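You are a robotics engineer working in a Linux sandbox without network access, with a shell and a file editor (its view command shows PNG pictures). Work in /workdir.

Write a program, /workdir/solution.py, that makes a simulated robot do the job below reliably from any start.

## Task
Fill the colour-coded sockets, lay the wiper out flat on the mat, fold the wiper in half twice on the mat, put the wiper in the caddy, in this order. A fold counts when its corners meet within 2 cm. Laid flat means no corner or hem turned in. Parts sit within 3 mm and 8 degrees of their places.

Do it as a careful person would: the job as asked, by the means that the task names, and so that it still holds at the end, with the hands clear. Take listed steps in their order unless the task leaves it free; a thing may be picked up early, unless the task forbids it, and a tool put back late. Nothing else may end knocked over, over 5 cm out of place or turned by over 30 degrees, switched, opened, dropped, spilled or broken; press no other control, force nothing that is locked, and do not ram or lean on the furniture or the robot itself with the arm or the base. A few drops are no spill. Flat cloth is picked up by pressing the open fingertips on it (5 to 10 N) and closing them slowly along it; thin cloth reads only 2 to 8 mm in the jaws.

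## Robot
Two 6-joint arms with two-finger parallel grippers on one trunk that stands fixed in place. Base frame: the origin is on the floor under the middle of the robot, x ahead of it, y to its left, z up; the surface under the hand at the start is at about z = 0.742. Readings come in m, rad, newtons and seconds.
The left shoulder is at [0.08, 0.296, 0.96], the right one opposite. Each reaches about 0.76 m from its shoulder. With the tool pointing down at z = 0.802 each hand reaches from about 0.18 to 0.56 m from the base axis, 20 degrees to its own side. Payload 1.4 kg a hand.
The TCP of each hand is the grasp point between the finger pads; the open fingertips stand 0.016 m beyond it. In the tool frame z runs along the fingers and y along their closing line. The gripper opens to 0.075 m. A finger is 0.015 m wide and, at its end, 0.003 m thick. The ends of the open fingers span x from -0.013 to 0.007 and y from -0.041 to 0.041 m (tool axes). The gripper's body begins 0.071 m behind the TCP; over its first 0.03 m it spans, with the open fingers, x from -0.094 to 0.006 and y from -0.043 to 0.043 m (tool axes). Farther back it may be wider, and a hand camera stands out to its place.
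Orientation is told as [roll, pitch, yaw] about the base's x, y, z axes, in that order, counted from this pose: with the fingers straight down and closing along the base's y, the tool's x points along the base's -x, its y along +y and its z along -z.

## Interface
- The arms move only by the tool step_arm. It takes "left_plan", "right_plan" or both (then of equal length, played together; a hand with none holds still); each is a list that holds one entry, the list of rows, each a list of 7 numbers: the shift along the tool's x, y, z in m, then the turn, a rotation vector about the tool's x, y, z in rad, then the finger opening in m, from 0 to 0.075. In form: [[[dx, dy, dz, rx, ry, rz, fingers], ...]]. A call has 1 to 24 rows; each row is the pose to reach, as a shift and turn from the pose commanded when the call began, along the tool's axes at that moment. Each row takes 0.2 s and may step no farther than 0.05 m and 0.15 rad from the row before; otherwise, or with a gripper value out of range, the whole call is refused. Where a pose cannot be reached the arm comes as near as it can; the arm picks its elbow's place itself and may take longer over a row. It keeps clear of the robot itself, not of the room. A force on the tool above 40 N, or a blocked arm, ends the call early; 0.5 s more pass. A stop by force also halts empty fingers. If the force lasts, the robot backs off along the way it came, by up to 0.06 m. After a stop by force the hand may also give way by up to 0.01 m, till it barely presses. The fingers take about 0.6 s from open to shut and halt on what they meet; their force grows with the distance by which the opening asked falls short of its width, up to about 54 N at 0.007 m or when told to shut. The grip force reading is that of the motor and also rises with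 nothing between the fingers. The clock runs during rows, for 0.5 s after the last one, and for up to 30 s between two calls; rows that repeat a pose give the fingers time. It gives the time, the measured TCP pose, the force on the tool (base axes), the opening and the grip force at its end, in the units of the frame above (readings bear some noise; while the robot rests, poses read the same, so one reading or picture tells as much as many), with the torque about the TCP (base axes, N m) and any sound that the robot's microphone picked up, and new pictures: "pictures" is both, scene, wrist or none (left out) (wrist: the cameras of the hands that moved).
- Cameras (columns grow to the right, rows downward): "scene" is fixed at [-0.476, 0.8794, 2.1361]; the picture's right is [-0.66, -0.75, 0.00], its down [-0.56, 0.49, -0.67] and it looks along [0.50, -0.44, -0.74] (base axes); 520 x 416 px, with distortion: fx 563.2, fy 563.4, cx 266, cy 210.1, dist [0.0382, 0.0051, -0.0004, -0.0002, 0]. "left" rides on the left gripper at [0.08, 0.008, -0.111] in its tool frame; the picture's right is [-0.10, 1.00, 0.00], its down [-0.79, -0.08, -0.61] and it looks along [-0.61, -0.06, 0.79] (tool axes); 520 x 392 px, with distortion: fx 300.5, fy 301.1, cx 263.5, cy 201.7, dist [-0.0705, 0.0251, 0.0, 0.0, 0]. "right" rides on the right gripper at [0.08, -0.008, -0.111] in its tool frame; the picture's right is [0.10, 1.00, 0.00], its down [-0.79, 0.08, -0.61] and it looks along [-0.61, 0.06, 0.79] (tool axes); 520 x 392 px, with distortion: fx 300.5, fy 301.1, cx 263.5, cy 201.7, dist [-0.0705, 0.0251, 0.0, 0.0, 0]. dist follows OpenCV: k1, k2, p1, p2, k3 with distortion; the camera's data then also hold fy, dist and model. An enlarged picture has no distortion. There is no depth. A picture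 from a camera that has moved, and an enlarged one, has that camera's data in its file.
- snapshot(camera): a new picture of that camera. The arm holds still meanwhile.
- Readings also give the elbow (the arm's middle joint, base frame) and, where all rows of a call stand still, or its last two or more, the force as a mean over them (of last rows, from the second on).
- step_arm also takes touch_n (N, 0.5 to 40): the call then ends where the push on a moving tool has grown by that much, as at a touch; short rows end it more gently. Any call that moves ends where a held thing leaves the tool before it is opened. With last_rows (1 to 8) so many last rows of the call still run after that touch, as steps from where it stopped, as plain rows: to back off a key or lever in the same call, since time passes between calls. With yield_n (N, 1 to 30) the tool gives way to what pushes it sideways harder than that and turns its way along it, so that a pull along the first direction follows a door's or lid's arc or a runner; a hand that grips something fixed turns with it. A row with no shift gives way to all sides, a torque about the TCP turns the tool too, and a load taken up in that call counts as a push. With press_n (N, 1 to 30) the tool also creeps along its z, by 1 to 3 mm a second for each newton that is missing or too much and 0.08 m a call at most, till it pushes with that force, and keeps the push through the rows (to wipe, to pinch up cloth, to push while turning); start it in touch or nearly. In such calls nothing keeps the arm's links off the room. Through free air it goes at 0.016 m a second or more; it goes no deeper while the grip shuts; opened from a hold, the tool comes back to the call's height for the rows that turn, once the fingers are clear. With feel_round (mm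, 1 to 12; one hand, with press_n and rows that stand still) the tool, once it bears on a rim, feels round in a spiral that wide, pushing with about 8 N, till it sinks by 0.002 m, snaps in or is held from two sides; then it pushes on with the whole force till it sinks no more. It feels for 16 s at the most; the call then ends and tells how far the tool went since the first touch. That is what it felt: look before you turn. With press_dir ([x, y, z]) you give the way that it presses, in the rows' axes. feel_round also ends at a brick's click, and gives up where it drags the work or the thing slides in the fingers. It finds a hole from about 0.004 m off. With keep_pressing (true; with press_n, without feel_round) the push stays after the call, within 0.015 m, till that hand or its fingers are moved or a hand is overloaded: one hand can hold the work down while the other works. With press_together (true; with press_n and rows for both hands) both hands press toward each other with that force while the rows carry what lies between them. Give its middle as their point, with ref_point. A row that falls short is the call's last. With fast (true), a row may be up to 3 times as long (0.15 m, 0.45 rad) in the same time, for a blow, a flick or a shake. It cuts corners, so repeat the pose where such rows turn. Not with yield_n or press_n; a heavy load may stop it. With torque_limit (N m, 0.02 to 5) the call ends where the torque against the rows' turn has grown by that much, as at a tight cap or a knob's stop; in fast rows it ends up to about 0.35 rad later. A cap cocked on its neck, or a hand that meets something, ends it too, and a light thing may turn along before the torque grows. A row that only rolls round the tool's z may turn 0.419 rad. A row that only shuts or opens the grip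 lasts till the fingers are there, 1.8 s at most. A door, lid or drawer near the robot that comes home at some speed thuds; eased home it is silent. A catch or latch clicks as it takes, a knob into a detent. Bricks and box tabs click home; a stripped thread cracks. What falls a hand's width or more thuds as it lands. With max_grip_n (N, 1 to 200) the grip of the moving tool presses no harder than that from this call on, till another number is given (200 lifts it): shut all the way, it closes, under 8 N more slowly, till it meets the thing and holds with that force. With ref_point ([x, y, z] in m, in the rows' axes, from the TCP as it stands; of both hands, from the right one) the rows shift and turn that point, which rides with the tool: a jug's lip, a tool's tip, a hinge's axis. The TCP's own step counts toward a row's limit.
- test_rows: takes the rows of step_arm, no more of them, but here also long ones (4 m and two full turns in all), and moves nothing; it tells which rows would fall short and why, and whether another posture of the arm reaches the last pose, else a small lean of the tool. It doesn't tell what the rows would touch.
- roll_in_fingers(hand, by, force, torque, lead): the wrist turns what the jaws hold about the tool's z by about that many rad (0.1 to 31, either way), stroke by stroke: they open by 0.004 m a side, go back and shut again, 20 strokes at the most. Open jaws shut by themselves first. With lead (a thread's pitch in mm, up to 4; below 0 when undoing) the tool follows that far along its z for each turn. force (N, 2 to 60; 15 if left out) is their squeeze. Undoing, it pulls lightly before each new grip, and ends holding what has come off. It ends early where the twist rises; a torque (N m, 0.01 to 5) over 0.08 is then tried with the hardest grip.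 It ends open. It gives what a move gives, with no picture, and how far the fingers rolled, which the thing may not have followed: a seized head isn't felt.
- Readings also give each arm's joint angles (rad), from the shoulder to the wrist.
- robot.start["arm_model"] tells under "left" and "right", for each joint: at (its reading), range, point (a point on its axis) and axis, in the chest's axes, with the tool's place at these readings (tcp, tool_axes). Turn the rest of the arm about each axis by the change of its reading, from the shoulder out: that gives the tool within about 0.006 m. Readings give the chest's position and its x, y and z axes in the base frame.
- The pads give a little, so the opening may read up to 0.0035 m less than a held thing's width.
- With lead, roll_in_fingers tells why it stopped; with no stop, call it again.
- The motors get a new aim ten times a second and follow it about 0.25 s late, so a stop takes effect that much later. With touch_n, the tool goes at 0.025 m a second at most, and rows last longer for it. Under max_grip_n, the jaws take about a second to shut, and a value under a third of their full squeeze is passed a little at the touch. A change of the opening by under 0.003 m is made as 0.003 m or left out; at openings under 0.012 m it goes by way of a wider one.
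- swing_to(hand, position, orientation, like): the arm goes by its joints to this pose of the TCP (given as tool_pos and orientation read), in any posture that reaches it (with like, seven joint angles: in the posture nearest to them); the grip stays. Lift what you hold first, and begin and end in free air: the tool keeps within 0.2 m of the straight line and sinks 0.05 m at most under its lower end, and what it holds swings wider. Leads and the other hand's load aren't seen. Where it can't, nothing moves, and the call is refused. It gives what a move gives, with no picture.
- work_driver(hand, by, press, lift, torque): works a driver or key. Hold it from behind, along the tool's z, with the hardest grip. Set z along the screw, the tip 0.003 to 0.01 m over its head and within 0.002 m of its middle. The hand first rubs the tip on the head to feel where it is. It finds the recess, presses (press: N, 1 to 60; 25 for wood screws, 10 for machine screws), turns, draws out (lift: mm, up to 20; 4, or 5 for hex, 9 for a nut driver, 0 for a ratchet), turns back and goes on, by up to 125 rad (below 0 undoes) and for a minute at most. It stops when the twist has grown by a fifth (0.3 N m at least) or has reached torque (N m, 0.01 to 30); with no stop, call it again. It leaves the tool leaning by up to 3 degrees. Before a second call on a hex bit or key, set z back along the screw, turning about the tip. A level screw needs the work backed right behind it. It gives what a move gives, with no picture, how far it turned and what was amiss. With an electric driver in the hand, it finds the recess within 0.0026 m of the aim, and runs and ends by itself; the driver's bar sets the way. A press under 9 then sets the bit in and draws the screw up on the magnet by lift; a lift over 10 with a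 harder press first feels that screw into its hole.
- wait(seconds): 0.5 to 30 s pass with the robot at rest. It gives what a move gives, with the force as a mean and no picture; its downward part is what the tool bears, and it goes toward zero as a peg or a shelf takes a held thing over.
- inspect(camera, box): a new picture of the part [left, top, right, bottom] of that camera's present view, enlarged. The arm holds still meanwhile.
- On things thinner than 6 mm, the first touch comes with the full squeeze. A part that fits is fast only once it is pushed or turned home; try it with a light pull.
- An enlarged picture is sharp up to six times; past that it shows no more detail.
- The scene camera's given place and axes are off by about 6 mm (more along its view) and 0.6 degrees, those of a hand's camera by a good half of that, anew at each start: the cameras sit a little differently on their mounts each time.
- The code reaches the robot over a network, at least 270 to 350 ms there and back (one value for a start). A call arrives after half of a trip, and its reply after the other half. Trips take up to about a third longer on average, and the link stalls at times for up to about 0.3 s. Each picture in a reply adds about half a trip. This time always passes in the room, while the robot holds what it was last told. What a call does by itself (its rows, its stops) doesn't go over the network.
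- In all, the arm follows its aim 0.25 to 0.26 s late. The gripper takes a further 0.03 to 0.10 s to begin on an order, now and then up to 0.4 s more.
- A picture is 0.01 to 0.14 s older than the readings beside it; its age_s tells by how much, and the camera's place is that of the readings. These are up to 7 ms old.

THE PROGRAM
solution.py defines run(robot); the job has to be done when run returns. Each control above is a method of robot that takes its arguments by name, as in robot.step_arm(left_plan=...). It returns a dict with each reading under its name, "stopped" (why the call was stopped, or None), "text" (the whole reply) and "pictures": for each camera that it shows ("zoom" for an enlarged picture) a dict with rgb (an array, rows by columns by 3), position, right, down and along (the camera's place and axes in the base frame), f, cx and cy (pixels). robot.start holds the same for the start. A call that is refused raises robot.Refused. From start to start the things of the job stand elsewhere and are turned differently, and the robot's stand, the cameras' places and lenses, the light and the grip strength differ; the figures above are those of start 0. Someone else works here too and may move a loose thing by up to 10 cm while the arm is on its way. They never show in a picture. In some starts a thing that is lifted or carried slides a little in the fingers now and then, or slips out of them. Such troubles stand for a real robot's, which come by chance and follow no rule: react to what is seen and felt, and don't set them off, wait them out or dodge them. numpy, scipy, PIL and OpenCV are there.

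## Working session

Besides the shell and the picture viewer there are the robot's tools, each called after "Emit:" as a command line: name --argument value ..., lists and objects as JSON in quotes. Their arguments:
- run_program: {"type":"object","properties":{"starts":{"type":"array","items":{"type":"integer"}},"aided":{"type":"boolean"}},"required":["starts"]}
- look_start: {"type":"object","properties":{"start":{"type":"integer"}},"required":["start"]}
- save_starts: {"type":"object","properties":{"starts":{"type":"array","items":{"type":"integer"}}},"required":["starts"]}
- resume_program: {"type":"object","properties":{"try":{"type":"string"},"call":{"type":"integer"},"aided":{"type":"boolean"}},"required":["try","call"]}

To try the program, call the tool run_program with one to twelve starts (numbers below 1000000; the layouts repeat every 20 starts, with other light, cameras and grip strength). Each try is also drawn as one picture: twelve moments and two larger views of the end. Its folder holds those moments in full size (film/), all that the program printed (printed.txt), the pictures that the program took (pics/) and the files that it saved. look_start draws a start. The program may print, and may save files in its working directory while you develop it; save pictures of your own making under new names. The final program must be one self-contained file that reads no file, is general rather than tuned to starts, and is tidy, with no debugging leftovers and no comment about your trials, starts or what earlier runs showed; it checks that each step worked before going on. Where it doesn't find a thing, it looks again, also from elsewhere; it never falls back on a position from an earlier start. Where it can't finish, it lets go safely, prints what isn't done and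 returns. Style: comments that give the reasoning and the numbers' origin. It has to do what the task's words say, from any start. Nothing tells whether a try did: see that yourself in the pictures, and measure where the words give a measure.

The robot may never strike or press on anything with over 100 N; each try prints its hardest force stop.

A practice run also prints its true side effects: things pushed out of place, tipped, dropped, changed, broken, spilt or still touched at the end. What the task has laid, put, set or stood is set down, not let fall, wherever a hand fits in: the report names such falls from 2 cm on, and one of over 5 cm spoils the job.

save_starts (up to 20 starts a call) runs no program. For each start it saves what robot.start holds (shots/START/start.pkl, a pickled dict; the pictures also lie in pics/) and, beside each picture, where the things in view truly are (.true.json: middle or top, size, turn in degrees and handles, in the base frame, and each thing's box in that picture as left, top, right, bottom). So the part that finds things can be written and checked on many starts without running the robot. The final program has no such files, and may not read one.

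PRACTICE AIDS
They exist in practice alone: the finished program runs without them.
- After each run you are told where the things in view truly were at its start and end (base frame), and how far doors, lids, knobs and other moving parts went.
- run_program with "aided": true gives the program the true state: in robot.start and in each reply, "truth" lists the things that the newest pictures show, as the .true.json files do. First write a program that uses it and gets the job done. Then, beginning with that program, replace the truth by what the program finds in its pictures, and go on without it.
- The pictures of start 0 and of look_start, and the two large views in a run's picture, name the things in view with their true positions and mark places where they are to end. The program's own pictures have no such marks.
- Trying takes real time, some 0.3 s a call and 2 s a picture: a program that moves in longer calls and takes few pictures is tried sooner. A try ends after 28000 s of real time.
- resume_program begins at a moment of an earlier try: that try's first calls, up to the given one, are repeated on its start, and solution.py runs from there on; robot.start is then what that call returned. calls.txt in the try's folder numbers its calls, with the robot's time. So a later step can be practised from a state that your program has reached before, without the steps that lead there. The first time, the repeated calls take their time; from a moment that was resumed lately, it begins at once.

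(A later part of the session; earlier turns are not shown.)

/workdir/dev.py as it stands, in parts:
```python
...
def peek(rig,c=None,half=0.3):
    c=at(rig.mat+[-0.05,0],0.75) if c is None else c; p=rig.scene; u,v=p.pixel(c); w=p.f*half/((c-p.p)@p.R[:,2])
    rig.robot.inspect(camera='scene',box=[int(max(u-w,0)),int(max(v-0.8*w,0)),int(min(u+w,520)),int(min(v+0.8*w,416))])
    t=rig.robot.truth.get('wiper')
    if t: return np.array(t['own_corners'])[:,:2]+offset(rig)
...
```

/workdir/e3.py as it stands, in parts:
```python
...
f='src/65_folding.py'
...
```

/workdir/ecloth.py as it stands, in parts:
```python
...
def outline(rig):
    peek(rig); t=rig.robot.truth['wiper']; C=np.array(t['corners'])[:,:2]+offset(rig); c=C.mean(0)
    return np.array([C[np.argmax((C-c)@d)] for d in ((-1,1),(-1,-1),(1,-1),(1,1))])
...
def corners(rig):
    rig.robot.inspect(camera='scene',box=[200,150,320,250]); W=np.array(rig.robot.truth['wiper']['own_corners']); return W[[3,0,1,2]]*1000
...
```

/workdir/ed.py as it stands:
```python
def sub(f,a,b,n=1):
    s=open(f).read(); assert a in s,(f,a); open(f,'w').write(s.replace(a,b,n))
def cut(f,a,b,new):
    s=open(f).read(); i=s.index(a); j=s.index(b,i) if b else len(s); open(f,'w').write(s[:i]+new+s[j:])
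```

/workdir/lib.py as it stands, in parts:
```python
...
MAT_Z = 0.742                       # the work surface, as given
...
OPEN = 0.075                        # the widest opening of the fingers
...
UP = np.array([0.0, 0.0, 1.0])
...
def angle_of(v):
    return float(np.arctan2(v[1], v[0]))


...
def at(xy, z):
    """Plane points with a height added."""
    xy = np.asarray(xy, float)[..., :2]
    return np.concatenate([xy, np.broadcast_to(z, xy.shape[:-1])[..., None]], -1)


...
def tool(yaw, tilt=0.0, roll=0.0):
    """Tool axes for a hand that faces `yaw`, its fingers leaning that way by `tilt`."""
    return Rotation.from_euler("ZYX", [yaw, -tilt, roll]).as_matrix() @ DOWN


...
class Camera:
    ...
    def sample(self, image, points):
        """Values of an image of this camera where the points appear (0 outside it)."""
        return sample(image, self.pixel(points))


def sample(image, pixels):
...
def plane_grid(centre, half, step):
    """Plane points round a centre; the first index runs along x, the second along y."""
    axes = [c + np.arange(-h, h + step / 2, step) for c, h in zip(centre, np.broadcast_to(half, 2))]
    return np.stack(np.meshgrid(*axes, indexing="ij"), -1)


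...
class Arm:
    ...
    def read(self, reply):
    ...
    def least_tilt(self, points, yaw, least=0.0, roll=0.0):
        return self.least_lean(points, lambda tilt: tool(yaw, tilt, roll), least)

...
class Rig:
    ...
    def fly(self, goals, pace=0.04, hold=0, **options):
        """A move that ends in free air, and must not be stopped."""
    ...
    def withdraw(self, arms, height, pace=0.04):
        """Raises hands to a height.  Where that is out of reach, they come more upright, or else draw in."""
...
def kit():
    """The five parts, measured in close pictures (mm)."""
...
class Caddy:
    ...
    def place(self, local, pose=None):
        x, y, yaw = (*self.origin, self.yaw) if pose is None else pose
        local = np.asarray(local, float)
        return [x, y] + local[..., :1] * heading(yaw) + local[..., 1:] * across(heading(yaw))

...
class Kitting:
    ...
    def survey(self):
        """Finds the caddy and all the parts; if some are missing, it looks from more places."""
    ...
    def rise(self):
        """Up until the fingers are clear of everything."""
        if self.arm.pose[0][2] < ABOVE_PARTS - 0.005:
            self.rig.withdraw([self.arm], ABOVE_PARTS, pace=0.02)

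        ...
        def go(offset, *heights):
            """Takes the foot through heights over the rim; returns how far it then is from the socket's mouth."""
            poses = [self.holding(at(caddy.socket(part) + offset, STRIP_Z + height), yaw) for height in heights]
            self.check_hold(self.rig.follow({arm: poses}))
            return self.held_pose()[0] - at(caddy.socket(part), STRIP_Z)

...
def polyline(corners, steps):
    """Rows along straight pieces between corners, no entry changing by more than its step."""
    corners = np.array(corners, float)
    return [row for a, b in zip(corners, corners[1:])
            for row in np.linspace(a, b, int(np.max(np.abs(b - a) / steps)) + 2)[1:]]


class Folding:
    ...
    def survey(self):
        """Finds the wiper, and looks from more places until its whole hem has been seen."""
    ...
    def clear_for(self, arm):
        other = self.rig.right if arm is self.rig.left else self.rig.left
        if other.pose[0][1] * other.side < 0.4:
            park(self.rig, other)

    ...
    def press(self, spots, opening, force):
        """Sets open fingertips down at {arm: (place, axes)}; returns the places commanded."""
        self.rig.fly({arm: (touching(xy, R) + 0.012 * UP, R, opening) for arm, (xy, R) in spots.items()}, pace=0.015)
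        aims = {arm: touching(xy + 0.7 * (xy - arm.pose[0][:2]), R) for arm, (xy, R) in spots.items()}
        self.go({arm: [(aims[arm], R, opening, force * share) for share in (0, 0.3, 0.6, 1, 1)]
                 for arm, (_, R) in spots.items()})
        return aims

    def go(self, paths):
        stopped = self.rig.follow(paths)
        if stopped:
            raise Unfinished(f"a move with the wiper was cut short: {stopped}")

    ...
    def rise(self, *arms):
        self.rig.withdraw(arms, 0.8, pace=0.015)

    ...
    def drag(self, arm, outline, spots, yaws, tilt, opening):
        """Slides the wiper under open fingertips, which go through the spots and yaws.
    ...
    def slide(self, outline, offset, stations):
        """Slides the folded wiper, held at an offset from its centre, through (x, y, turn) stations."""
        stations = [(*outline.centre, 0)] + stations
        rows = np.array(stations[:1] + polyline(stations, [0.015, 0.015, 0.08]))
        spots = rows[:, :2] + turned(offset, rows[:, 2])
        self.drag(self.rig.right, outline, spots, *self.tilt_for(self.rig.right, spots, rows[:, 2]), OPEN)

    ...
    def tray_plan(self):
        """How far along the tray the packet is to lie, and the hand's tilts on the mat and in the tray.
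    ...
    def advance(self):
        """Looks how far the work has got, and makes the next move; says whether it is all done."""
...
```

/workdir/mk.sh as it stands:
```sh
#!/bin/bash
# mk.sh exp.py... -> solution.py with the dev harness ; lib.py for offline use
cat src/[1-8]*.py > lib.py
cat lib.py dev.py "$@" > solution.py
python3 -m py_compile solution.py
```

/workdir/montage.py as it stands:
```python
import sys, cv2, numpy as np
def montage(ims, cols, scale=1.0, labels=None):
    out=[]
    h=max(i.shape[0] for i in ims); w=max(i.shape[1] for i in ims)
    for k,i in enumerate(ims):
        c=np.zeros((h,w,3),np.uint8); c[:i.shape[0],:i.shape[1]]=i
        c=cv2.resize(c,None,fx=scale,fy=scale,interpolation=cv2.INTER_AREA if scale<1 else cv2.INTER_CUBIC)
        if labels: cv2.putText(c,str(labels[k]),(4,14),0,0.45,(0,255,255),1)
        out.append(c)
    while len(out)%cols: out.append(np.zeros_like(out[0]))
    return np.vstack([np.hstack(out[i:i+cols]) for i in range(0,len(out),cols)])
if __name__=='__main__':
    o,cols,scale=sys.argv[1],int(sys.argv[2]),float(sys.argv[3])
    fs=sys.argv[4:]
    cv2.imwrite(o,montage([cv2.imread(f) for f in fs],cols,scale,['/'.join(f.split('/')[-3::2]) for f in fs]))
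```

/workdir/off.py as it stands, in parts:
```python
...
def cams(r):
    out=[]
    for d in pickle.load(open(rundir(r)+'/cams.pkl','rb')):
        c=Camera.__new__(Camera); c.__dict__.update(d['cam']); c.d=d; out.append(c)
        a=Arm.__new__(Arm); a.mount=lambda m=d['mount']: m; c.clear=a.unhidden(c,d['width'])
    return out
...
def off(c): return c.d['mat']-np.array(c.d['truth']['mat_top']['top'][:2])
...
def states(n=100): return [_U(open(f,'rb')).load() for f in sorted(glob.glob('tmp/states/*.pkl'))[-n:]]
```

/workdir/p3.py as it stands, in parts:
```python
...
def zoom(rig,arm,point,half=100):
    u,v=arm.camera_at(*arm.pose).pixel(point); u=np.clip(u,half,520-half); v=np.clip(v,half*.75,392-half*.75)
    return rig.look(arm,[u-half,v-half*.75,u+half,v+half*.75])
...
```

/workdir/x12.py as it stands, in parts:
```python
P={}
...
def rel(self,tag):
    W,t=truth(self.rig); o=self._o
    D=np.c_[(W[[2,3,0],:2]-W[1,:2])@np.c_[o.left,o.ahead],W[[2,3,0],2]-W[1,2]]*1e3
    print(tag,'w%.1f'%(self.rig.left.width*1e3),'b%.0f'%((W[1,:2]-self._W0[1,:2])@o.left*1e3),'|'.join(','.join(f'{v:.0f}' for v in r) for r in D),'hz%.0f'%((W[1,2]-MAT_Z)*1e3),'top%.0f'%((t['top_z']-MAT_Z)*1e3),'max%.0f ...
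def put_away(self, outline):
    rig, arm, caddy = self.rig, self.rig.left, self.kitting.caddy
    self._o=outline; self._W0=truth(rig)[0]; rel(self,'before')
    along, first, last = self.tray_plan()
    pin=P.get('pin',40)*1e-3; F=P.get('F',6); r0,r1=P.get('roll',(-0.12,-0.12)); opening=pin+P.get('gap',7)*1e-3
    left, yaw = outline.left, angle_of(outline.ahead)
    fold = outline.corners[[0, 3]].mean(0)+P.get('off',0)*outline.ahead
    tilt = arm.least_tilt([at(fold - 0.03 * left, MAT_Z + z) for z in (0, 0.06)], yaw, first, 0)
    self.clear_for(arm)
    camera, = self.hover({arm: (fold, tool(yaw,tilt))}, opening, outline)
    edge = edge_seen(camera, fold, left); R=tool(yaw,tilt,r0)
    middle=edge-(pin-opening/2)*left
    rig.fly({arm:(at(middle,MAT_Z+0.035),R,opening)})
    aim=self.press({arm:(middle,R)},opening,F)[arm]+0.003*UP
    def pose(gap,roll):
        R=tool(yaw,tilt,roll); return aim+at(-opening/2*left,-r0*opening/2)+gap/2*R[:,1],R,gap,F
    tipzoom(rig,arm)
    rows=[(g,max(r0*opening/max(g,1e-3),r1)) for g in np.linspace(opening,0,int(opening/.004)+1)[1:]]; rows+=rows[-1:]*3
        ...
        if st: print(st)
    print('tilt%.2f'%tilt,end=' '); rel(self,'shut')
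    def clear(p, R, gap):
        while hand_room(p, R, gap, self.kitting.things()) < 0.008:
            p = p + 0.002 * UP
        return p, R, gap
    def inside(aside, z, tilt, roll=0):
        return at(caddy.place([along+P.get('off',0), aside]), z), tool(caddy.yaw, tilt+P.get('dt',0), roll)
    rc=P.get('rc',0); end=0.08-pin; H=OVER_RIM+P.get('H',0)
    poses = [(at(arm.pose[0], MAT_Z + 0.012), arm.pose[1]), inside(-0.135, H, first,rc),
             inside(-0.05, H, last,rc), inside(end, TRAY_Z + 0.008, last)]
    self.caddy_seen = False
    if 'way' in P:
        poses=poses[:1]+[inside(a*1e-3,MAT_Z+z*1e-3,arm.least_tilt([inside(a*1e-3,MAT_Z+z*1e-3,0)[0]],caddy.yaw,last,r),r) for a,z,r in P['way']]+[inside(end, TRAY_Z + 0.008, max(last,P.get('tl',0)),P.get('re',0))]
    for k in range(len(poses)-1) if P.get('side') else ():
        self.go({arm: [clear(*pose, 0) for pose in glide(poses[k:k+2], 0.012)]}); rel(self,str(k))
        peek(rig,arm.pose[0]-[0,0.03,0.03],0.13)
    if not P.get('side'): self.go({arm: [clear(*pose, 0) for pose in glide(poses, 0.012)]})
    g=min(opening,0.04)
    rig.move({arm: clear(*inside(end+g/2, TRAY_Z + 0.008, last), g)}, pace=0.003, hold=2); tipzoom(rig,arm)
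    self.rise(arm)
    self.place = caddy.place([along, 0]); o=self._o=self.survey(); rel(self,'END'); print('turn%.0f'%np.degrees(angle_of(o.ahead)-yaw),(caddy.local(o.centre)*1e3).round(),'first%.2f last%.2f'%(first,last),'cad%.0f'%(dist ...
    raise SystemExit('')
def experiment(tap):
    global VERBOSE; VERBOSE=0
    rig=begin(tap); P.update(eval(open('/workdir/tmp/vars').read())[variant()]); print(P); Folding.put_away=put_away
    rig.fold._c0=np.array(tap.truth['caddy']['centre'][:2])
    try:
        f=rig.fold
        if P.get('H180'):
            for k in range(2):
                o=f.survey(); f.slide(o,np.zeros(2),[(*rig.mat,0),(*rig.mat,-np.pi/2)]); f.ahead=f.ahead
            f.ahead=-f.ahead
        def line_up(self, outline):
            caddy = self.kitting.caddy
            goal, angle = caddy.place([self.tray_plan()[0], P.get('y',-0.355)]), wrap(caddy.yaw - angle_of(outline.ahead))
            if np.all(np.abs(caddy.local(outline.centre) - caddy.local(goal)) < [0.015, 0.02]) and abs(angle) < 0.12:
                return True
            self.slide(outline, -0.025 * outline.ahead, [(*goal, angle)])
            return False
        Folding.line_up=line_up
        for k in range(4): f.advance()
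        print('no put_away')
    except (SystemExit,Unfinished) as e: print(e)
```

Emit:
resume_program --try "164_start54" --call 398 --aided true

```text
start 54: the program ran to its end; ended at 732 s after 50 calls; force stops 0; side effects: none; picture: runs/175_start54/film.png
truly, at the start (base frame, m): oil dropper middle [0.457, 0.541, 0.782], turned -83.0 degrees; tip brush middle [0.304, 0.335, 0.776], turned 121.0 degrees; green gauge middle [0.265, 0.554, 0.773], turned 172.0 degrees; red gauge middle [0.275, 0.235, 0.773], turned -110.0 degrees; wax stick middle [0.292, 0.285, 0.771], turned 85.0 degrees; wiper middle [0.488, -0.35, 0.742], its own corners [[0.297, -0.258, 0.742], [0.355, -0.518, 0.742], [0.685, -0.446, 0.741], [0.62, -0.176, 0.743]], 99% lying open; mat top [0.47, -0.02, 0.742], turned -90.0 degrees; caddy top [0.538, 0.325, 0.744], turned -90.0 degrees; caddy middle [0.51, 0.325, 0.752], turned -90.0 degrees
truly, at the end (base frame, m): oil dropper middle [0.378, 0.404, 0.786], turned -54.0 degrees; tip brush middle [0.378, 0.365, 0.78], turned 141.0 degrees; green gauge middle [0.377, 0.325, 0.776], turned 20.0 degrees; red gauge middle [0.378, 0.284, 0.776], turned -83.0 degrees; wax stick middle [0.377, 0.245, 0.774], turned -155.0 degrees; wiper middle [0.525, 0.317, 0.749], its own corners [[0.599, 0.249, 0.754], [0.591, 0.242, 0.745], [0.594, 0.244, 0.746], [0.591, 0.235, 0.758]], 25% lying open; mat top [0.47, -0.02, 0.742], turned -90.0 degrees; caddy top [0.538, 0.325, 0.744], turned -90.0 degrees; caddy middle [0.51, 0.325, 0.752], turned -90.0 degrees
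variant 1
{'pin': 45, 'roll': (-0.07, -0.3), 'F': 8, 'y': -0.26, 'side': 1, 'way': [(-170, 30, -0.3), (-135, 45, -0.3), (-80, 45, -0.3), (-30, 35, -0.3), (0, 25, -0.3)], 're': -0.2}
before w74.7 b0 -1,3,1|-14,1,10|-10,0,9 hz1 top18 max17; tilt0.15 shut w8.7 b7 -1,4,2|-14,0,11|-8,0,9 hz1 top28 max18; 0 w7.2 b49 -1,3,2|-13,-1,12|-2,3,9 hz1 top59 max18; 1 w7.2 b87 -1,3,2|-12,-1,12|-2,4,8 hz1 top67 max17; 2 w7.2 b139 -1,3,2|-12,-1,12|2,7,7 hz1 top68 max17; 3 w7.2 b205 2,4,1|7,-0,15|10,7,5 hz36 top63 max17; 4 w7.2 b215 1,3,1|3,-1,16|3,8,1 hz17 top53 max17; 5 w7.2 b234 2,3,1|-7,0,13|7,8,9 hz3 top41 max17; END w75.0 b226 3,3,1|-7,1,13|9,6,9 hz3 top25 max17; turn-11 [148. -14.] first0.00 last0.00 cad0
```

```bash
cd /workdir && cat > t49.py <<'E'
import glob,cv2,json,sys
from montage import montage
sel=[f for r in sys.argv[3:] for f in sorted(glob.glob(f'runs/{r}*/pics/*zoom.png')) if json.load(open(f[:-4]+'.json'))['f']>1700]
cv2.imwrite('tmp/a.png',montage([cv2.imread(f) for f in sel],int(sys.argv[1]),float(sys.argv[2]),[f[5:8]+f[-13:-9] for f in sel]))
E
python3 t49.py 3 0.75 175
```

```text
(no output)
```

View /workdir/tmp/a.png

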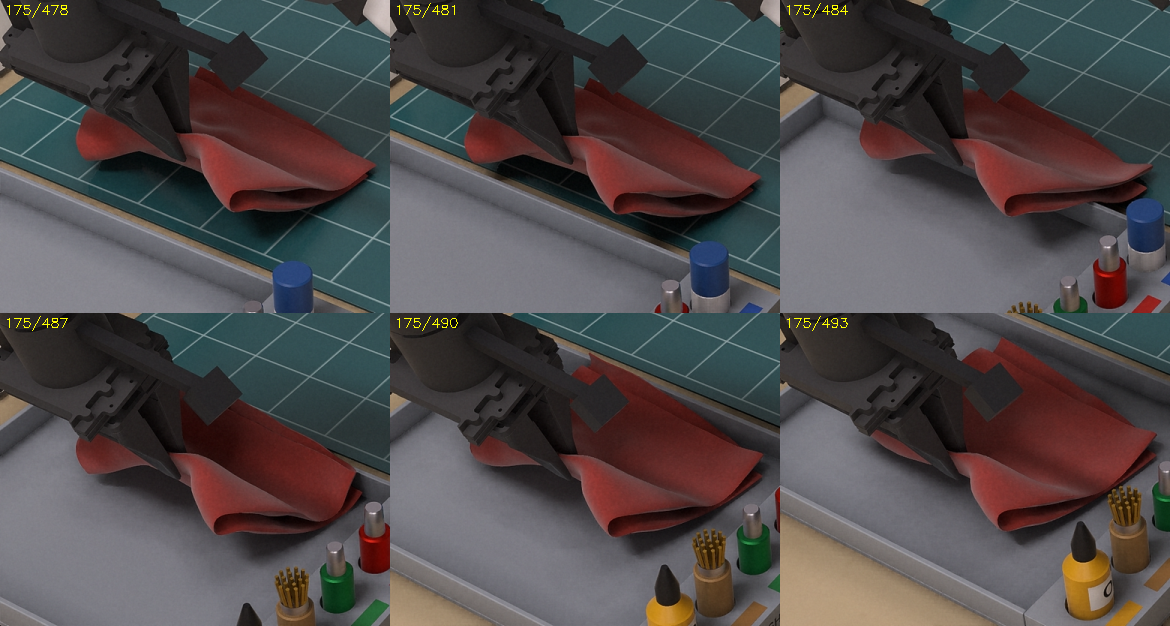

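```bash
cd /workdir && cat t41.py; python3 t41.py 164_start42 164_start31 164_start59 164_start27; grep -h -o "h[0-9-]* " runs/164_start{42,31,59,27}/printed.txt | tr -d '\n'; grep -E "ironed|flattened" -B1 runs/164_start42/trace.txt | cut -c1-120
```

```text
from off import *
from montage import montage
ims=[];lab=[]
for d in sorted(sum([glob.glob(f'runs/{r}*') for r in sys.argv[1:]],[])):
    for c in [c for c in cams(d) if 'ref' in c.d]:
        edge,left=c.d['ref']; st=plane_grid([0.012,0],[0.024,0.016],0.00016)
        im=c.sample(c.rgb,at(edge+st@[left,across(left)],MAT_Z+.014)).transpose(1,0,2)
        pr=np.log(im[70:130].mean((0,2))); im=np.ascontiguousarray(im.astype(np.uint8)[...,::-1])
        for i,v in enumerate(pr): cv2.circle(im,(i,int(100-(v-pr[-1])*120)),0,(0,255,255),-1)
        W=np.array(c.d['truth']['wiper']['own_corners']); 
        for w in W: cv2.circle(im,(int(((w[:2]+off(c)-edge)@left+.012)/.00016),195-int((w[2]-MAT_Z)*2000)),3,(255,255,255),-1)
        ims.append(im); lab.append(d[5:])
cv2.imwrite('tmp/a.png',montage(ims,4,1.0,lab))
h15 h24 h29 h10 h11 h15 h22 h5 h7 h15 h24 h14 h6 h12 h6 264 seen t426 [[595,-70,16],[599,-71,1],[602,-71,3],[598,-72,18]] top20 w44.4,75.1 | size[169 137] flaw9 [ 6  5 10  1] e
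272 ironed t441 [[600,-63,12],[604,-59,1],[607,-59,2],[604,-66,14]] top21 w44.4,75.1
280 ironed t454 [[605,-50,12],[608,-47,1],[611,-47,2],[608,-54,14]] top20 w44.4,74.7
288 ironed t468 [[610,-44,12],[613,-40,1],[616,-40,2],[613,-47,14]] top20 w44.4,74.7
296 flattened t481 [[612,-40,14],[614,-33,1],[618,-33,2],[616,-41,14]] top20 w44.4,34.0
304 ironed t495 [[609,-41,14],[612,-35,1],[615,-35,2],[613,-43,14]] top19 w44.4,74.7
312 flattened t508 [[607,-42,13],[610,-36,1],[613,-36,2],[611,-44,14]] top19 w44.4,34.0
```

View /workdir/tmp/a.png

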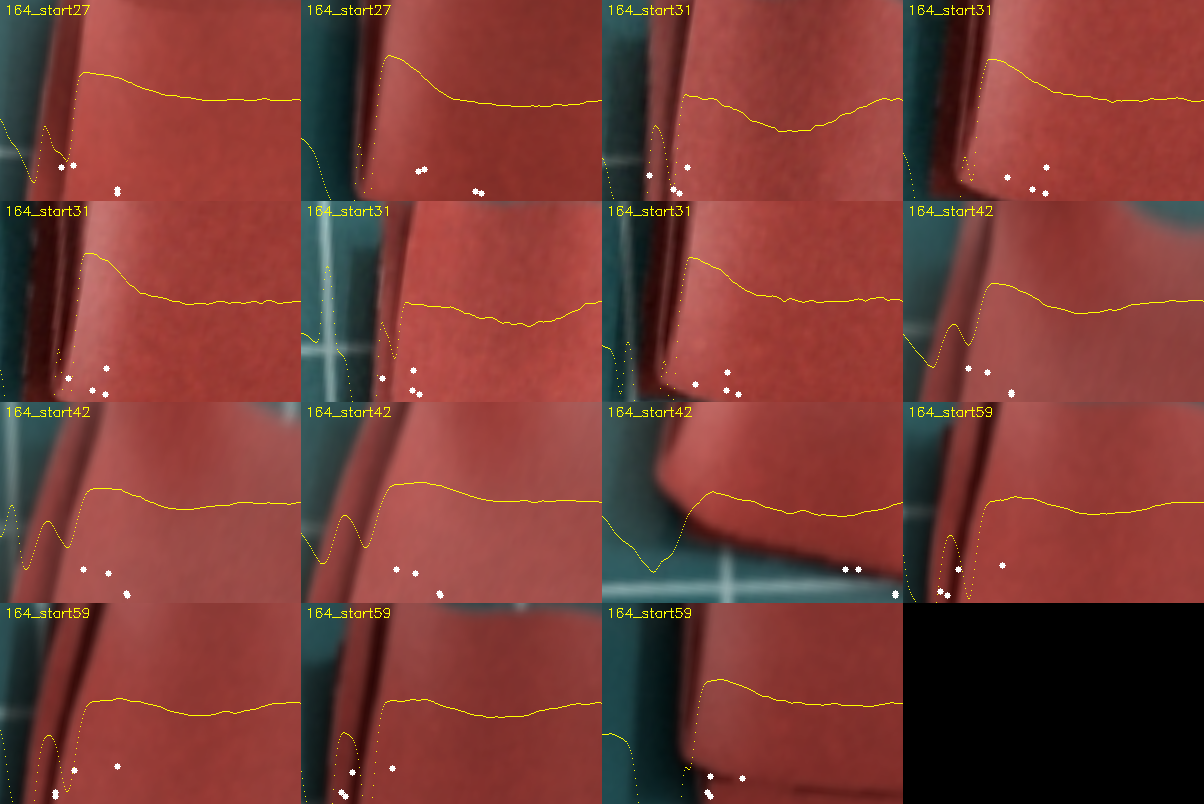

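```bash
cd /workdir && python3 - <<'E'
from ed import *
sub('x12.py',"""    raise SystemExit('')
def exp""","""    for X,a,d,g in P.get('fix',()):
        hem=o.corners[[1,2]].mean(0)+a*1e-3*o.ahead; yaw=angle_of(o.ahead)
        spots=hem+np.linspace(d,d-X,4)[:,None]*1e-3*o.left
        tilt=arm.least_tilt([at(xy,MAT_Z+z) for xy in spots[[0,-1]] for z in (0,.06)],yaw,last)
        self.drag(arm,o,spots,[yaw]*4,tilt,g*1e-3); rel(self,'fix')
    if P.get('fix'): peek(rig,at(o.centre,0.75),0.13)
    raise SystemExit('')
def exp""")
E
./mk.sh cdev.py x12.py; echo 0 > tmp/variant; echo "[dict(pin=45,roll=(-.07,-.3),F=8,y=-.26,off=.01,fix=[(12,30,55,12),(12,30,55,12)])]" > tmp/vars
```

```text
(no output)
```

Emit:
resume_program --try "164_start54" --call 398 --aided true

```text
start 54: the program ran to its end; ended at 747 s after 52 calls; force stops 0; side effects: none; picture: runs/176_start54/film.png
truly, at the start (base frame, m): oil dropper middle [0.457, 0.541, 0.782], turned -83.0 degrees; tip brush middle [0.304, 0.335, 0.776], turned 121.0 degrees; green gauge middle [0.265, 0.554, 0.773], turned 172.0 degrees; red gauge middle [0.275, 0.235, 0.773], turned -110.0 degrees; wax stick middle [0.292, 0.285, 0.771], turned 85.0 degrees; wiper middle [0.488, -0.35, 0.742], its own corners [[0.297, -0.258, 0.742], [0.355, -0.518, 0.742], [0.685, -0.446, 0.741], [0.62, -0.176, 0.743]], 99% lying open; mat top [0.47, -0.02, 0.742], turned -90.0 degrees; caddy top [0.538, 0.325, 0.744], turned -90.0 degrees; caddy middle [0.51, 0.325, 0.752], turned -90.0 degrees
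truly, at the end (base frame, m): oil dropper middle [0.378, 0.404, 0.786], turned -54.0 degrees; tip brush middle [0.378, 0.365, 0.78], turned 141.0 degrees; green gauge middle [0.377, 0.325, 0.776], turned 20.0 degrees; red gauge middle [0.378, 0.284, 0.776], turned -83.0 degrees; wax stick middle [0.377, 0.245, 0.774], turned -155.0 degrees; wiper middle [0.525, 0.316, 0.749], its own corners [[0.6, 0.244, 0.754], [0.595, 0.247, 0.745], [0.6, 0.249, 0.746], [0.597, 0.239, 0.758]], 25% lying open; mat top [0.47, -0.02, 0.742], turned -90.0 degrees; caddy top [0.538, 0.325, 0.744], turned -90.0 degrees; caddy middle [0.51, 0.325, 0.752], turned -90.0 degrees; leaflet middle [0.817, 0.061, 0.873], turned -90.0 degrees
variant 0
{'pin': 45, 'roll': (-0.07, -0.3), 'F': 8, 'y': -0.26, 'off': 0.01, 'fix': [(12, 30, 55, 12), (12, 30, 55, 12)]}
before w74.7 b0 -1,3,1|-15,1,10|-10,0,9 hz1 top18 max18; tilt0.15 shut w8.7 b7 -1,3,2|-13,0,11|-7,0,9 hz1 top27 max17; END w75.0 b236 3,4,1|-7,3,13|5,6,9 hz3 top27 max16; turn-5 [148. -13.] first0.00 last0.00 cad0
fix w12.0 b236 3,5,1|-7,4,13|-0,6,9 hz3 top26 max15; fix w12.0 b236 3,5,1|-8,3,13|-2,5,9 hz3 top26 max16;
```

```bash
cd /workdir && python3 - <<'E'
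from ed import *
sub('x12.py',"""        for k in range(4): f.advance()""","""        if P.get('E90'):
            o=f.survey(); g=rig.kit.caddy.place([f.tray_plan()[0],P['y']]); m=(o.centre+g)/2
            f.slide(o,np.zeros(2),[(*m,0),(*m,-np.pi/2),(*g,-np.pi/2)]); f.ahead=np.array([1.,0]); f.place=g
            for k in range(3):
                o=f.survey()
                if f.line_up(o): f.put_away(o)
        for k in range(4): f.advance()""")
sub('x12.py',"end=0.08-pin","end=P.get('end',0.08)-pin")
E
./mk.sh cdev.py x12.py; echo 0 > tmp/variant; echo "[dict(pin=42,roll=(-.075,-.3),F=8,y=-.275,E90=1,end=.088,side=1)]" > tmp/vars
```

```text
(no output)
```

Emit:
resume_program --try "164_start54" --call 398 --aided true

```text
start 54: the program ran to its end; ended at 731 s after 42 calls; force stops 0; side effects: none; picture: runs/177_start54/film.png
truly, at the start (base frame, m): oil dropper middle [0.457, 0.541, 0.782], turned -83.0 degrees; tip brush middle [0.304, 0.335, 0.776], turned 121.0 degrees; green gauge middle [0.265, 0.554, 0.773], turned 172.0 degrees; red gauge middle [0.275, 0.235, 0.773], turned -110.0 degrees; wax stick middle [0.292, 0.285, 0.771], turned 85.0 degrees; wiper middle [0.488, -0.35, 0.742], its own corners [[0.297, -0.258, 0.742], [0.355, -0.518, 0.742], [0.685, -0.446, 0.741], [0.62, -0.176, 0.743]], 99% lying open; mat top [0.47, -0.02, 0.742], turned -90.0 degrees; caddy top [0.538, 0.325, 0.744], turned -90.0 degrees; caddy middle [0.51, 0.325, 0.752], turned -90.0 degrees
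truly, at the end (base frame, m): oil dropper middle [0.378, 0.404, 0.786], turned -54.0 degrees; tip brush middle [0.378, 0.365, 0.78], turned 141.0 degrees; green gauge middle [0.377, 0.325, 0.776], turned 20.0 degrees; red gauge middle [0.378, 0.284, 0.776], turned -83.0 degrees; wax stick middle [0.377, 0.245, 0.774], turned -155.0 degrees; wiper middle [0.516, 0.309, 0.749], its own corners [[0.434, 0.245, 0.754], [0.447, 0.237, 0.745], [0.443, 0.241, 0.747], [0.43, 0.245, 0.754]], 26% lying open; mat top [0.47, -0.02, 0.742], turned -90.0 degrees; caddy top [0.538, 0.325, 0.744], turned -90.0 degrees; caddy middle [0.51, 0.325, 0.752], turned -90.0 degrees
variant 0
{'pin': 42, 'roll': (-0.075, -0.3), 'F': 8, 'y': -0.275, 'E90': 1, 'end': 0.088, 'side': 1}
before w74.7 b0 -3,-1,1|0,-14,10|0,-10,9 hz1 top18 max17; tilt0.15 shut w8.1 b6 -3,-0,1|-1,-14,10|-1,-9,9 hz1 top27 max17; 0 w6.9 b122 -2,-1,2|3,-14,9|3,-10,9 hz1 top89 max17; 1 w6.9 b203 -3,-1,1|2,-15,8|0,-10,8 hz1 top84 max17; 2 w7.2 b274 4,-3,2|10,-17,9|8,-13,9 hz3 top50 max21; END w75.0 b263 3,-5,2|5,-18,9|5,-14,9 hz3 top34 max21; turn-13 [141. -16.] first0.00 last0.00 cad0
```

```bash
cd /workdir && python3 t49.py 2 0.9 177
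```

```text
(no output)
```

View /workdir/tmp/a.png

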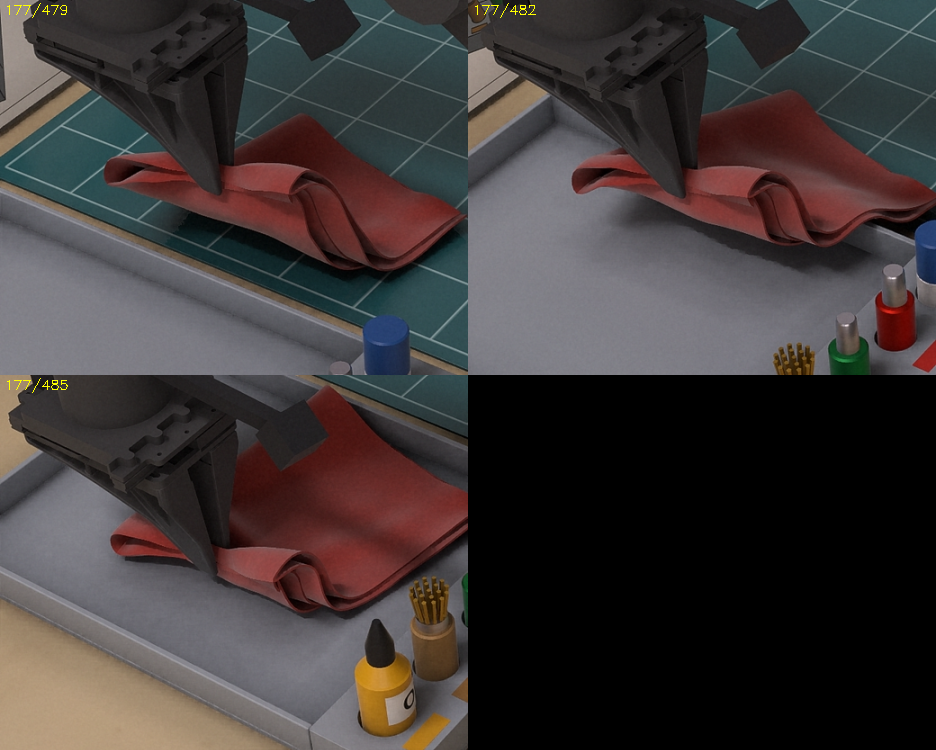

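```bash
cd /workdir && cat t35.py; python3 - <<'E'
from off import *
from montage import montage
import json
ims=[];lab=[]
f=[f for f in sorted(glob.glob('runs/176*/pics/*zoom.png')) if json.load(open(f[:-4]+'.json'))['f']>1700][-1]
ims.append(cv2.imread(f)); lab.append('176')
for r in ('176_start54','164_start27','164_start38','164_start42','164_start59'):
    C=[c for c in cams(r) if c.d['arm']=='left' and c.d['pose'][0][2]>.9 and not c.d['zoom']]
    c=C[-1]; W=np.array(c.d['truth']['wiper']['centre'][:2])+off(c)
    g=plane_grid(W,.11,.0005); ims.append(np.ascontiguousarray(c.sample(c.rgb,at(g,.75)).astype(np.uint8)[::-1,::-1,::-1])); lab.append(r)
cv2.imwrite('tmp/a.png',montage([cv2.resize(i,(440,440)) for i in ims],3,0.9,lab))
E
```

```text
from off import *
from montage import montage
# ortho crops of the surveys: which = index of the 'seen' line among packets (0 first, -1 last); 's' = last strip
ims=[];lab=[]
which=sys.argv[1].split(',')
for d in sorted(sum([glob.glob(f'runs/{r}*') for r in sys.argv[2:]],[])):
    try: T=[l for l in open(d+'/trace.txt') if ' seen ' in l]
    except: continue
    Pk=[int(l.split()[0]) for l in T if 'folds2' in l]; St=[int(l.split()[0]) for l in T if 'folds1' in l]
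    if not Pk: continue
    CC=cams(d)
    for w in which:
        try: n=St[-1] if w=='s' else Pk[int(w)]
        except: continue
        S=[c for c in CC if not c.d['zoom'] and n-9<=c.d['n']<=n and c.d['pose'][0][2]>0.9]
        W=np.array(S[-1].d['truth']['wiper']['own_corners'])[:,:2]+off(S[-1]); half=.16 if w=='s' else .11
        o=Outline(S,W.mean(0),PACKET_Z)
        g=plane_grid(o.centre,half,half/100)[::-1,::-1]; P3=at(g,PACKET_Z); acc=0;ws=1e-9
        for c in S:
            px=c.pixel(P3); k=((sample(c.clear,px)>0.99)*((c.p[2]-MAT_Z)/dist(P3,c.p)**3)**4)[...,None]; acc=acc+k*sample(c.rgb,px); ws=ws+k
        im=(acc/ws); im=np.clip((im-20)*1.25,0,255)
        ims.append(np.ascontiguousarray(im.astype(np.uint8)[...,::-1])); lab.append(d[5:].replace('start','')+':'+w)
cv2.imwrite('tmp/a.png',montage(ims,6,1.0,lab))
```

View /workdir/tmp/a.png

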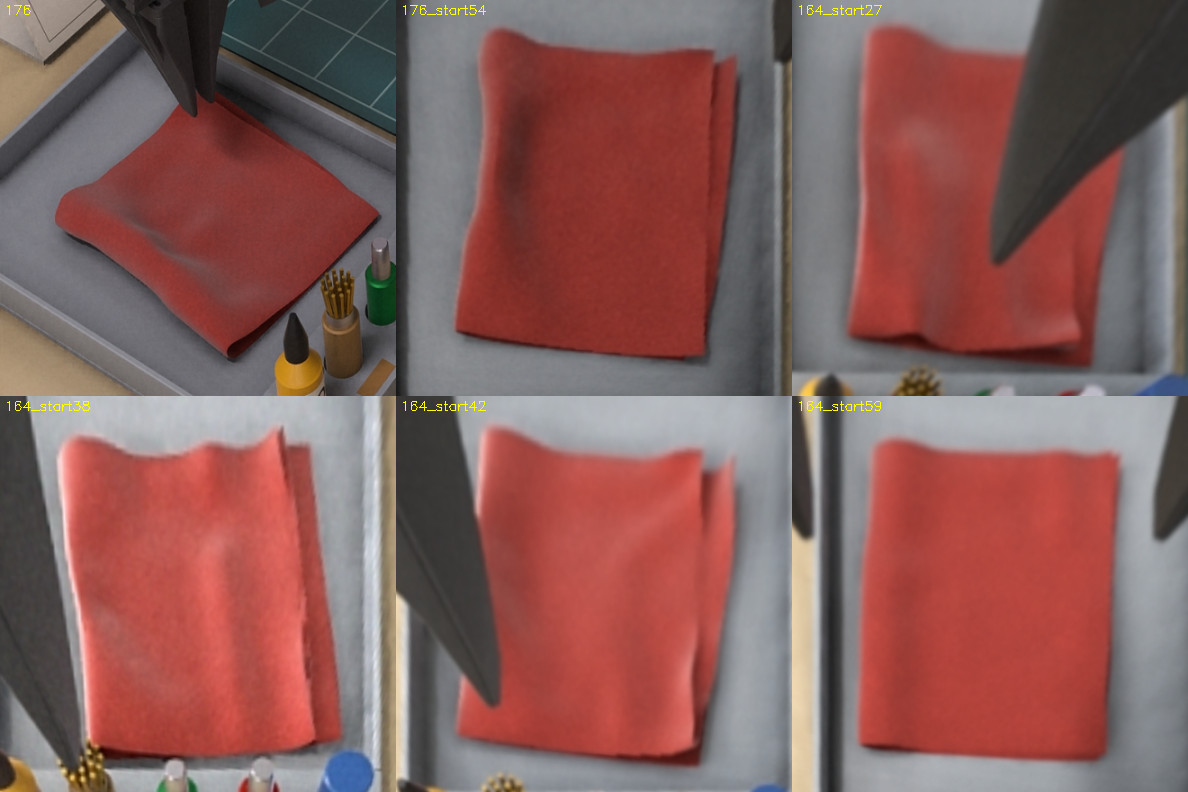

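```bash
cd /workdir && cat > t50.py <<'E'
from off import *
S=states(700)
for d in sorted(sum([glob.glob(f'runs/{r}*') for r in sys.argv[1:]],[])):
    CC=cams(d); rig=[s for s in S if abs(s[0].mat-CC[-1].d['mat']).max()<1e-6][-1][0]; L=pickle.load(open(d+'/log.pkl','rb')); a=rig.right
    T=[(int(l.split()[0]),l.split()[1],np.array(eval([x for x in l.split() if x.startswith('[[')][0]),float)) for l in open(d+'/trace.txt') if 'CP' not in l]
    s=''
    for i,(n,tag,W) in enumerate(T):
        if tag in('ironed','flattened'):
            pts=[]
            for k in (n-3,n-2):
                a.read(L[k][2]); p,R=a.pose; pts.append(p+a.width/2*R[:,1])
            s+=' %s(%.0f,%.0f|pin %.0f,%.0f|top%+.0f)'%(tag[0],*(W[1]-T[i-1][2][1])[:2],*(pts[1]-pts[0])[:2]*1e3,(W[0]-W[1])[1]-(T[i-1][2][0]-T[i-1][2][1])[1])
    print(d[5:],s)
E
python3 t50.py 164
```

```text
164_start24  i(5,3|pin 2,6|top-18) f(2,8|pin 0,3|top-3) i(-4,-1|pin -0,5|top+1) f(-1,0|pin -0,2|top+0)
164_start27  i(4,9|pin -1,7|top-9) f(2,7|pin 0,3|top-5) i(-5,-1|pin -1,6|top+3) f(-2,0|pin -1,3|top-1)
164_start28  i(7,11|pin 1,8|top-16) f(2,8|pin 1,2|top-3) i(-2,0|pin -2,4|top+2) f(0,-1|pin -2,3|top+1)
164_start31  i(6,11|pin 1,10|top-6) f(1,11|pin 0,3|top-2) i(-4,0|pin -2,8|top+1) i(-2,1|pin -1,6|top+0) i(-4,0|pin -3,6|top+0) i(5,8|pin 0,6|top-1) f(0,7|pin 1,4|top-2) i(-2,0|pin -2,4|top+1) f(-2,0|pin -1,2|top+0)
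164_start38  i(6,7|pin -1,7|top-22) f(3,7|pin -1,4|top-3) i(-2,-1|pin -0,3|top+0) f(-1,-1|pin -1,3|top+1)
164_start42  i(5,12|pin 1,8|top-5) i(4,12|pin -0,9|top+1) i(5,7|pin 2,6|top-1) f(1,7|pin 1,4|top-3) i(-2,-2|pin -1,6|top+1) f(-2,-1|pin -2,4|top+0)
164_start43  i(6,9|pin 1,8|top-9) f(1,3|pin -0,3|top-1) i(-5,1|pin -3,6|top+0) f(-1,0|pin -1,3|top+0)
164_start46  i(3,9|pin -1,7|top-8) f(-1,5|pin -0,2|top-1) i(-2,-1|pin -2,3|top+2) f(-2,0|pin -2,3|top-1)
164_start53  i(5,8|pin 0,7|top-9) f(1,7|pin 0,3|top-2) i(-4,0|pin -1,6|top+1) f(-2,0|pin -2,2|top+0)
164_start54  i(4,9|pin 1,6|top-5) f(1,5|pin 0,4|top-1) i(-4,0|pin -2,5|top+1) f(-1,0|pin -2,2|top-1)
164_start56  i(6,9|pin 0,7|top-9) f(3,8|pin 1,4|top-3) i(-5,-1|pin -2,6|top+2) f(-1,0|pin -1,3|top-1)
164_start59  i(5,9|pin 1,8|top-5) i(5,11|pin 0,10|top+1) i(3,9|pin -0,7|top+0) i(4,7|pin 1,4|top-2) f(1,6|pin -0,4|top-2) i(-4,-1|pin -3,7|top+0) f(-2,0|pin -2,3|top+0)
```

```bash
cd /workdir && python3 - <<'E'
from ed import *
sub('x12.py',"""    if P.get('fix'): peek""","""    for a,d in P.get('iron',()):
        yaw=angle_of(o.ahead); pin=o.corners[3]-a*1e-3*o.ahead-d*1e-3*o.left
        tilt=arm.least_tilt([at(pin-k*o.left,MAT_Z+z) for k in (0,.04) for z in (0,.06)],yaw,last)
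        spread2(self,arm,pin,o,tilt,[(0.012, -0.15, 4), (0.03, -0.1, 4), (OPEN, -0.05, 4), (OPEN, -0.05, 4), (OPEN, -0.05, 0)]); rel(self,'iron')
    if P.get('iron'): self.rise(arm); self.survey()
    if P.get('fix') or P.get('iron'): peek""")
sub('x12.py',"""def put_away(self, outline):""","""def spread2(self, arm, pin, outline, tilt, stages):
        left, yaw = outline.left, angle_of(outline.ahead)
        first, roll, force = stages[0]
        middle, R = pin - first / 2 * left, tool(yaw, tilt, roll)
        self.rig.fly({arm: (at(middle, MAT_Z + 0.045), R, first)})
        aim = self.press({arm: (middle, R)}, first, force)[arm] + 0.003 * UP
        self.go({arm: [(aim - at(((gap - first) / 2 + min(gap-first,P.get('lead',0.007))) * left, roll * gap / 2), tool(yaw, tilt, roll), gap, force)
                       for gap, roll, force in polyline(stages, [0.004, 0.05, 1.5])]})
        self.rig.withdraw([arm], MAT_Z + 0.045, pace=0.015)
def put_away(self, outline):""")
E
./mk.sh cdev.py x12.py; echo 0 > tmp/variant; echo "[dict(pin=45,roll=(-.07,-.3),F=8,y=-.26,off=.01,iron=[(25,10),(25,62),(85,10)])]" > tmp/vars
```

```text
(no output)
```

Emit:
resume_program --try "164_start54" --call 398 --aided true

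```text
start 54: the program ran to its end; ended at 765 s after 58 calls; force stops 0; side effects: none; picture: runs/178_start54/film.png
truly, at the start (base frame, m): oil dropper middle [0.457, 0.541, 0.782], turned -83.0 degrees; tip brush middle [0.304, 0.335, 0.776], turned 121.0 degrees; green gauge middle [0.265, 0.554, 0.773], turned 172.0 degrees; red gauge middle [0.275, 0.235, 0.773], turned -110.0 degrees; wax stick middle [0.292, 0.285, 0.771], turned 85.0 degrees; wiper middle [0.488, -0.35, 0.742], its own corners [[0.297, -0.258, 0.742], [0.355, -0.518, 0.742], [0.685, -0.446, 0.741], [0.62, -0.176, 0.743]], 99% lying open; mat top [0.47, -0.02, 0.742], turned -90.0 degrees; caddy top [0.538, 0.325, 0.744], turned -90.0 degrees; caddy middle [0.51, 0.325, 0.752], turned -90.0 degrees
truly, at the end (base frame, m): oil dropper middle [0.378, 0.404, 0.786], turned -54.0 degrees; tip brush middle [0.378, 0.365, 0.78], turned 141.0 degrees; green gauge middle [0.377, 0.325, 0.776], turned 20.0 degrees; red gauge middle [0.378, 0.284, 0.776], turned -83.0 degrees; wax stick middle [0.377, 0.245, 0.774], turned -155.0 degrees; wiper middle [0.525, 0.317, 0.748], its own corners [[0.606, 0.257, 0.755], [0.593, 0.245, 0.745], [0.598, 0.247, 0.746], [0.597, 0.239, 0.758]], 27% lying open; mat top [0.47, -0.02, 0.742], turned -90.0 degrees; caddy top [0.538, 0.325, 0.744], turned -90.0 degrees; caddy middle [0.51, 0.325, 0.752], turned -90.0 degrees
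variant 0
{'pin': 45, 'roll': (-0.07, -0.3), 'F': 8, 'y': -0.26, 'off': 0.01, 'iron': [(25, 10), (25, 62), (85, 10)]}
before w74.7 b0 -1,3,1|-14,0,10|-10,0,9 hz1 top18 max17; tilt0.15 shut w8.4 b8 -1,3,2|-13,0,12|-7,0,9 hz1 top27 max18; END w74.7 b235 4,5,1|-6,4,13|6,8,10 hz3 top26 max15; turn-5 [147. -14.] first0.00 last0.00 cad0
iron w75.0 b235 3,5,1|-7,4,13|13,14,10 hz3 top23 max22; iron w74.7 b234 4,5,1|-6,4,13|13,11,10 hz3 top23 max20; iron w74.7 b234 3,5,1|-6,5,13|13,12,10 hz3 top21 max20;
```

```bash
cd /workdir && python3 t49.py 2 0.9 178
```

```text
(no output)
```

View /workdir/tmp/a.png

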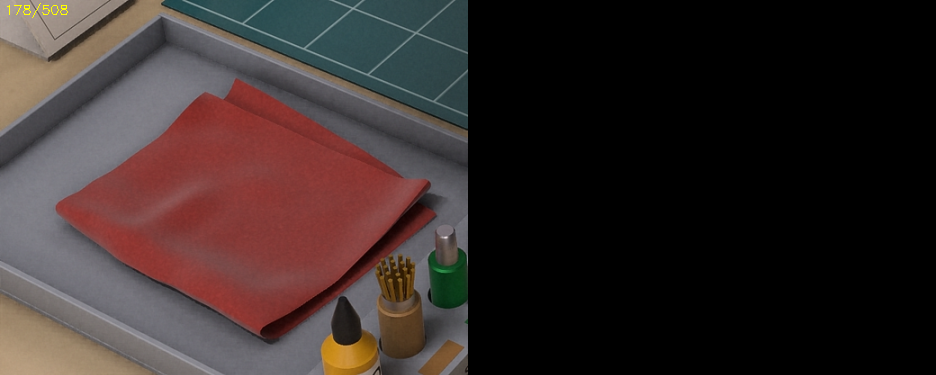

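```bash
cd /workdir && echo 0 > tmp/variant; echo "[dict(pin=45,roll=(-.07,-.3),F=8,y=-.26,off=.027),dict(pin=45,roll=(-.07,-.3),F=8,y=-.26,off=.042)]" > tmp/vars
```

```text
(no output)
```

Emit:
resume_program --try "164_start54" --call 398 --aided true

```text
start 54: the program ran to its end; ended at 707 s after 26 calls; force stops 0; side effects: shift cloth is still touched; picture: runs/179_start54/film.png
truly, at the start (base frame, m): oil dropper middle [0.457, 0.541, 0.782], turned -83.0 degrees; tip brush middle [0.304, 0.335, 0.776], turned 121.0 degrees; green gauge middle [0.265, 0.554, 0.773], turned 172.0 degrees; red gauge middle [0.275, 0.235, 0.773], turned -110.0 degrees; wax stick middle [0.292, 0.285, 0.771], turned 85.0 degrees; wiper middle [0.488, -0.35, 0.742], its own corners [[0.297, -0.258, 0.742], [0.355, -0.518, 0.742], [0.685, -0.446, 0.741], [0.62, -0.176, 0.743]], 99% lying open; mat top [0.47, -0.02, 0.742], turned -90.0 degrees; caddy top [0.538, 0.325, 0.744], turned -90.0 degrees; caddy middle [0.51, 0.325, 0.752], turned -90.0 degrees
truly, at the end (base frame, m): oil dropper middle [0.378, 0.404, 0.786], turned -54.0 degrees; tip brush middle [0.378, 0.365, 0.78], turned 141.0 degrees; green gauge middle [0.377, 0.325, 0.776], turned 20.0 degrees; red gauge middle [0.378, 0.284, 0.776], turned -83.0 degrees; wax stick middle [0.377, 0.245, 0.774], turned -155.0 degrees; wiper middle [0.528, 0.07, 0.747], its own corners [[0.608, 0.008, 0.751], [0.607, 0.015, 0.743], [0.611, 0.014, 0.745], [0.608, 0.002, 0.754]], 23% lying open; mat top [0.47, -0.02, 0.742], turned -90.0 degrees; caddy top [0.538, 0.325, 0.744], turned -90.0 degrees; caddy middle [0.51, 0.325, 0.752], turned -90.0 degrees; leaflet middle [0.817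, 0.061, 0.873], turned -90.0 degrees
variant 0
{'pin': 45, 'roll': (-0.07, -0.3), 'F': 8, 'y': -0.26, 'off': 0.027}
before w74.7 b0 -1,4,1|-14,1,10|-10,0,9 hz1 top18 max17; tilt0.22 shut w8.4 b8 -1,4,2|-13,1,11|-7,1,8 hz1 top26 max17; the left hand can't reach [0.547 0.183 0.791]
```

Emit:
resume_program --try "164_start54" --call 398 --aided true

```text
start 54: the program ran to its end; ended at 707 s after 26 calls; force stops 0; side effects: shift cloth is still touched; picture: runs/180_start54/film.png
truly, at the start (base frame, m): oil dropper middle [0.457, 0.541, 0.782], turned -83.0 degrees; tip brush middle [0.304, 0.335, 0.776], turned 121.0 degrees; green gauge middle [0.265, 0.554, 0.773], turned 172.0 degrees; red gauge middle [0.275, 0.235, 0.773], turned -110.0 degrees; wax stick middle [0.292, 0.285, 0.771], turned 85.0 degrees; wiper middle [0.488, -0.35, 0.742], its own corners [[0.297, -0.258, 0.742], [0.355, -0.518, 0.742], [0.685, -0.446, 0.741], [0.62, -0.176, 0.743]], 99% lying open; mat top [0.47, -0.02, 0.742], turned -90.0 degrees; caddy top [0.538, 0.325, 0.744], turned -90.0 degrees; caddy middle [0.51, 0.325, 0.752], turned -90.0 degrees
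truly, at the end (base frame, m): oil dropper middle [0.378, 0.404, 0.786], turned -54.0 degrees; tip brush middle [0.378, 0.365, 0.78], turned 141.0 degrees; green gauge middle [0.377, 0.325, 0.776], turned 20.0 degrees; red gauge middle [0.378, 0.284, 0.776], turned -83.0 degrees; wax stick middle [0.377, 0.245, 0.774], turned -155.0 degrees; wiper middle [0.53, 0.07, 0.748], its own corners [[0.613, 0.012, 0.752], [0.611, 0.019, 0.743], [0.614, 0.018, 0.745], [0.612, 0.006, 0.755]], 23% lying open; mat top [0.47, -0.02, 0.742], turned -90.0 degrees; caddy top [0.538, 0.325, 0.744], turned -90.0 degrees; caddy middle [0.51, 0.325, 0.752], turned -90.0 degrees; leaflet middle [0.817, 0.061, 0.873], turned -90.0 degrees
variant 1
{'pin': 45, 'roll': (-0.07, -0.3), 'F': 8, 'y': -0.26, 'off': 0.042}
before w74.7 b0 -1,3,1|-14,1,10|-9,0,9 hz1 top18 max17; tilt0.30 shut w8.4 b12 -1,3,2|-13,1,12|-7,2,9 hz1 top27 max18; the left hand can't reach [0.562 0.163 0.782]
```

```bash
cd /workdir && python3 - <<'E'
from ed import *
sub('x12.py',"""    self.clear_for(arm)
    camera, = self.hover""","""    first=last=tilt
    self.clear_for(arm)
    camera, = self.hover""")
E
./mk.sh cdev.py x12.py; echo 0 > tmp/variant
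```

```text
(no output)
```

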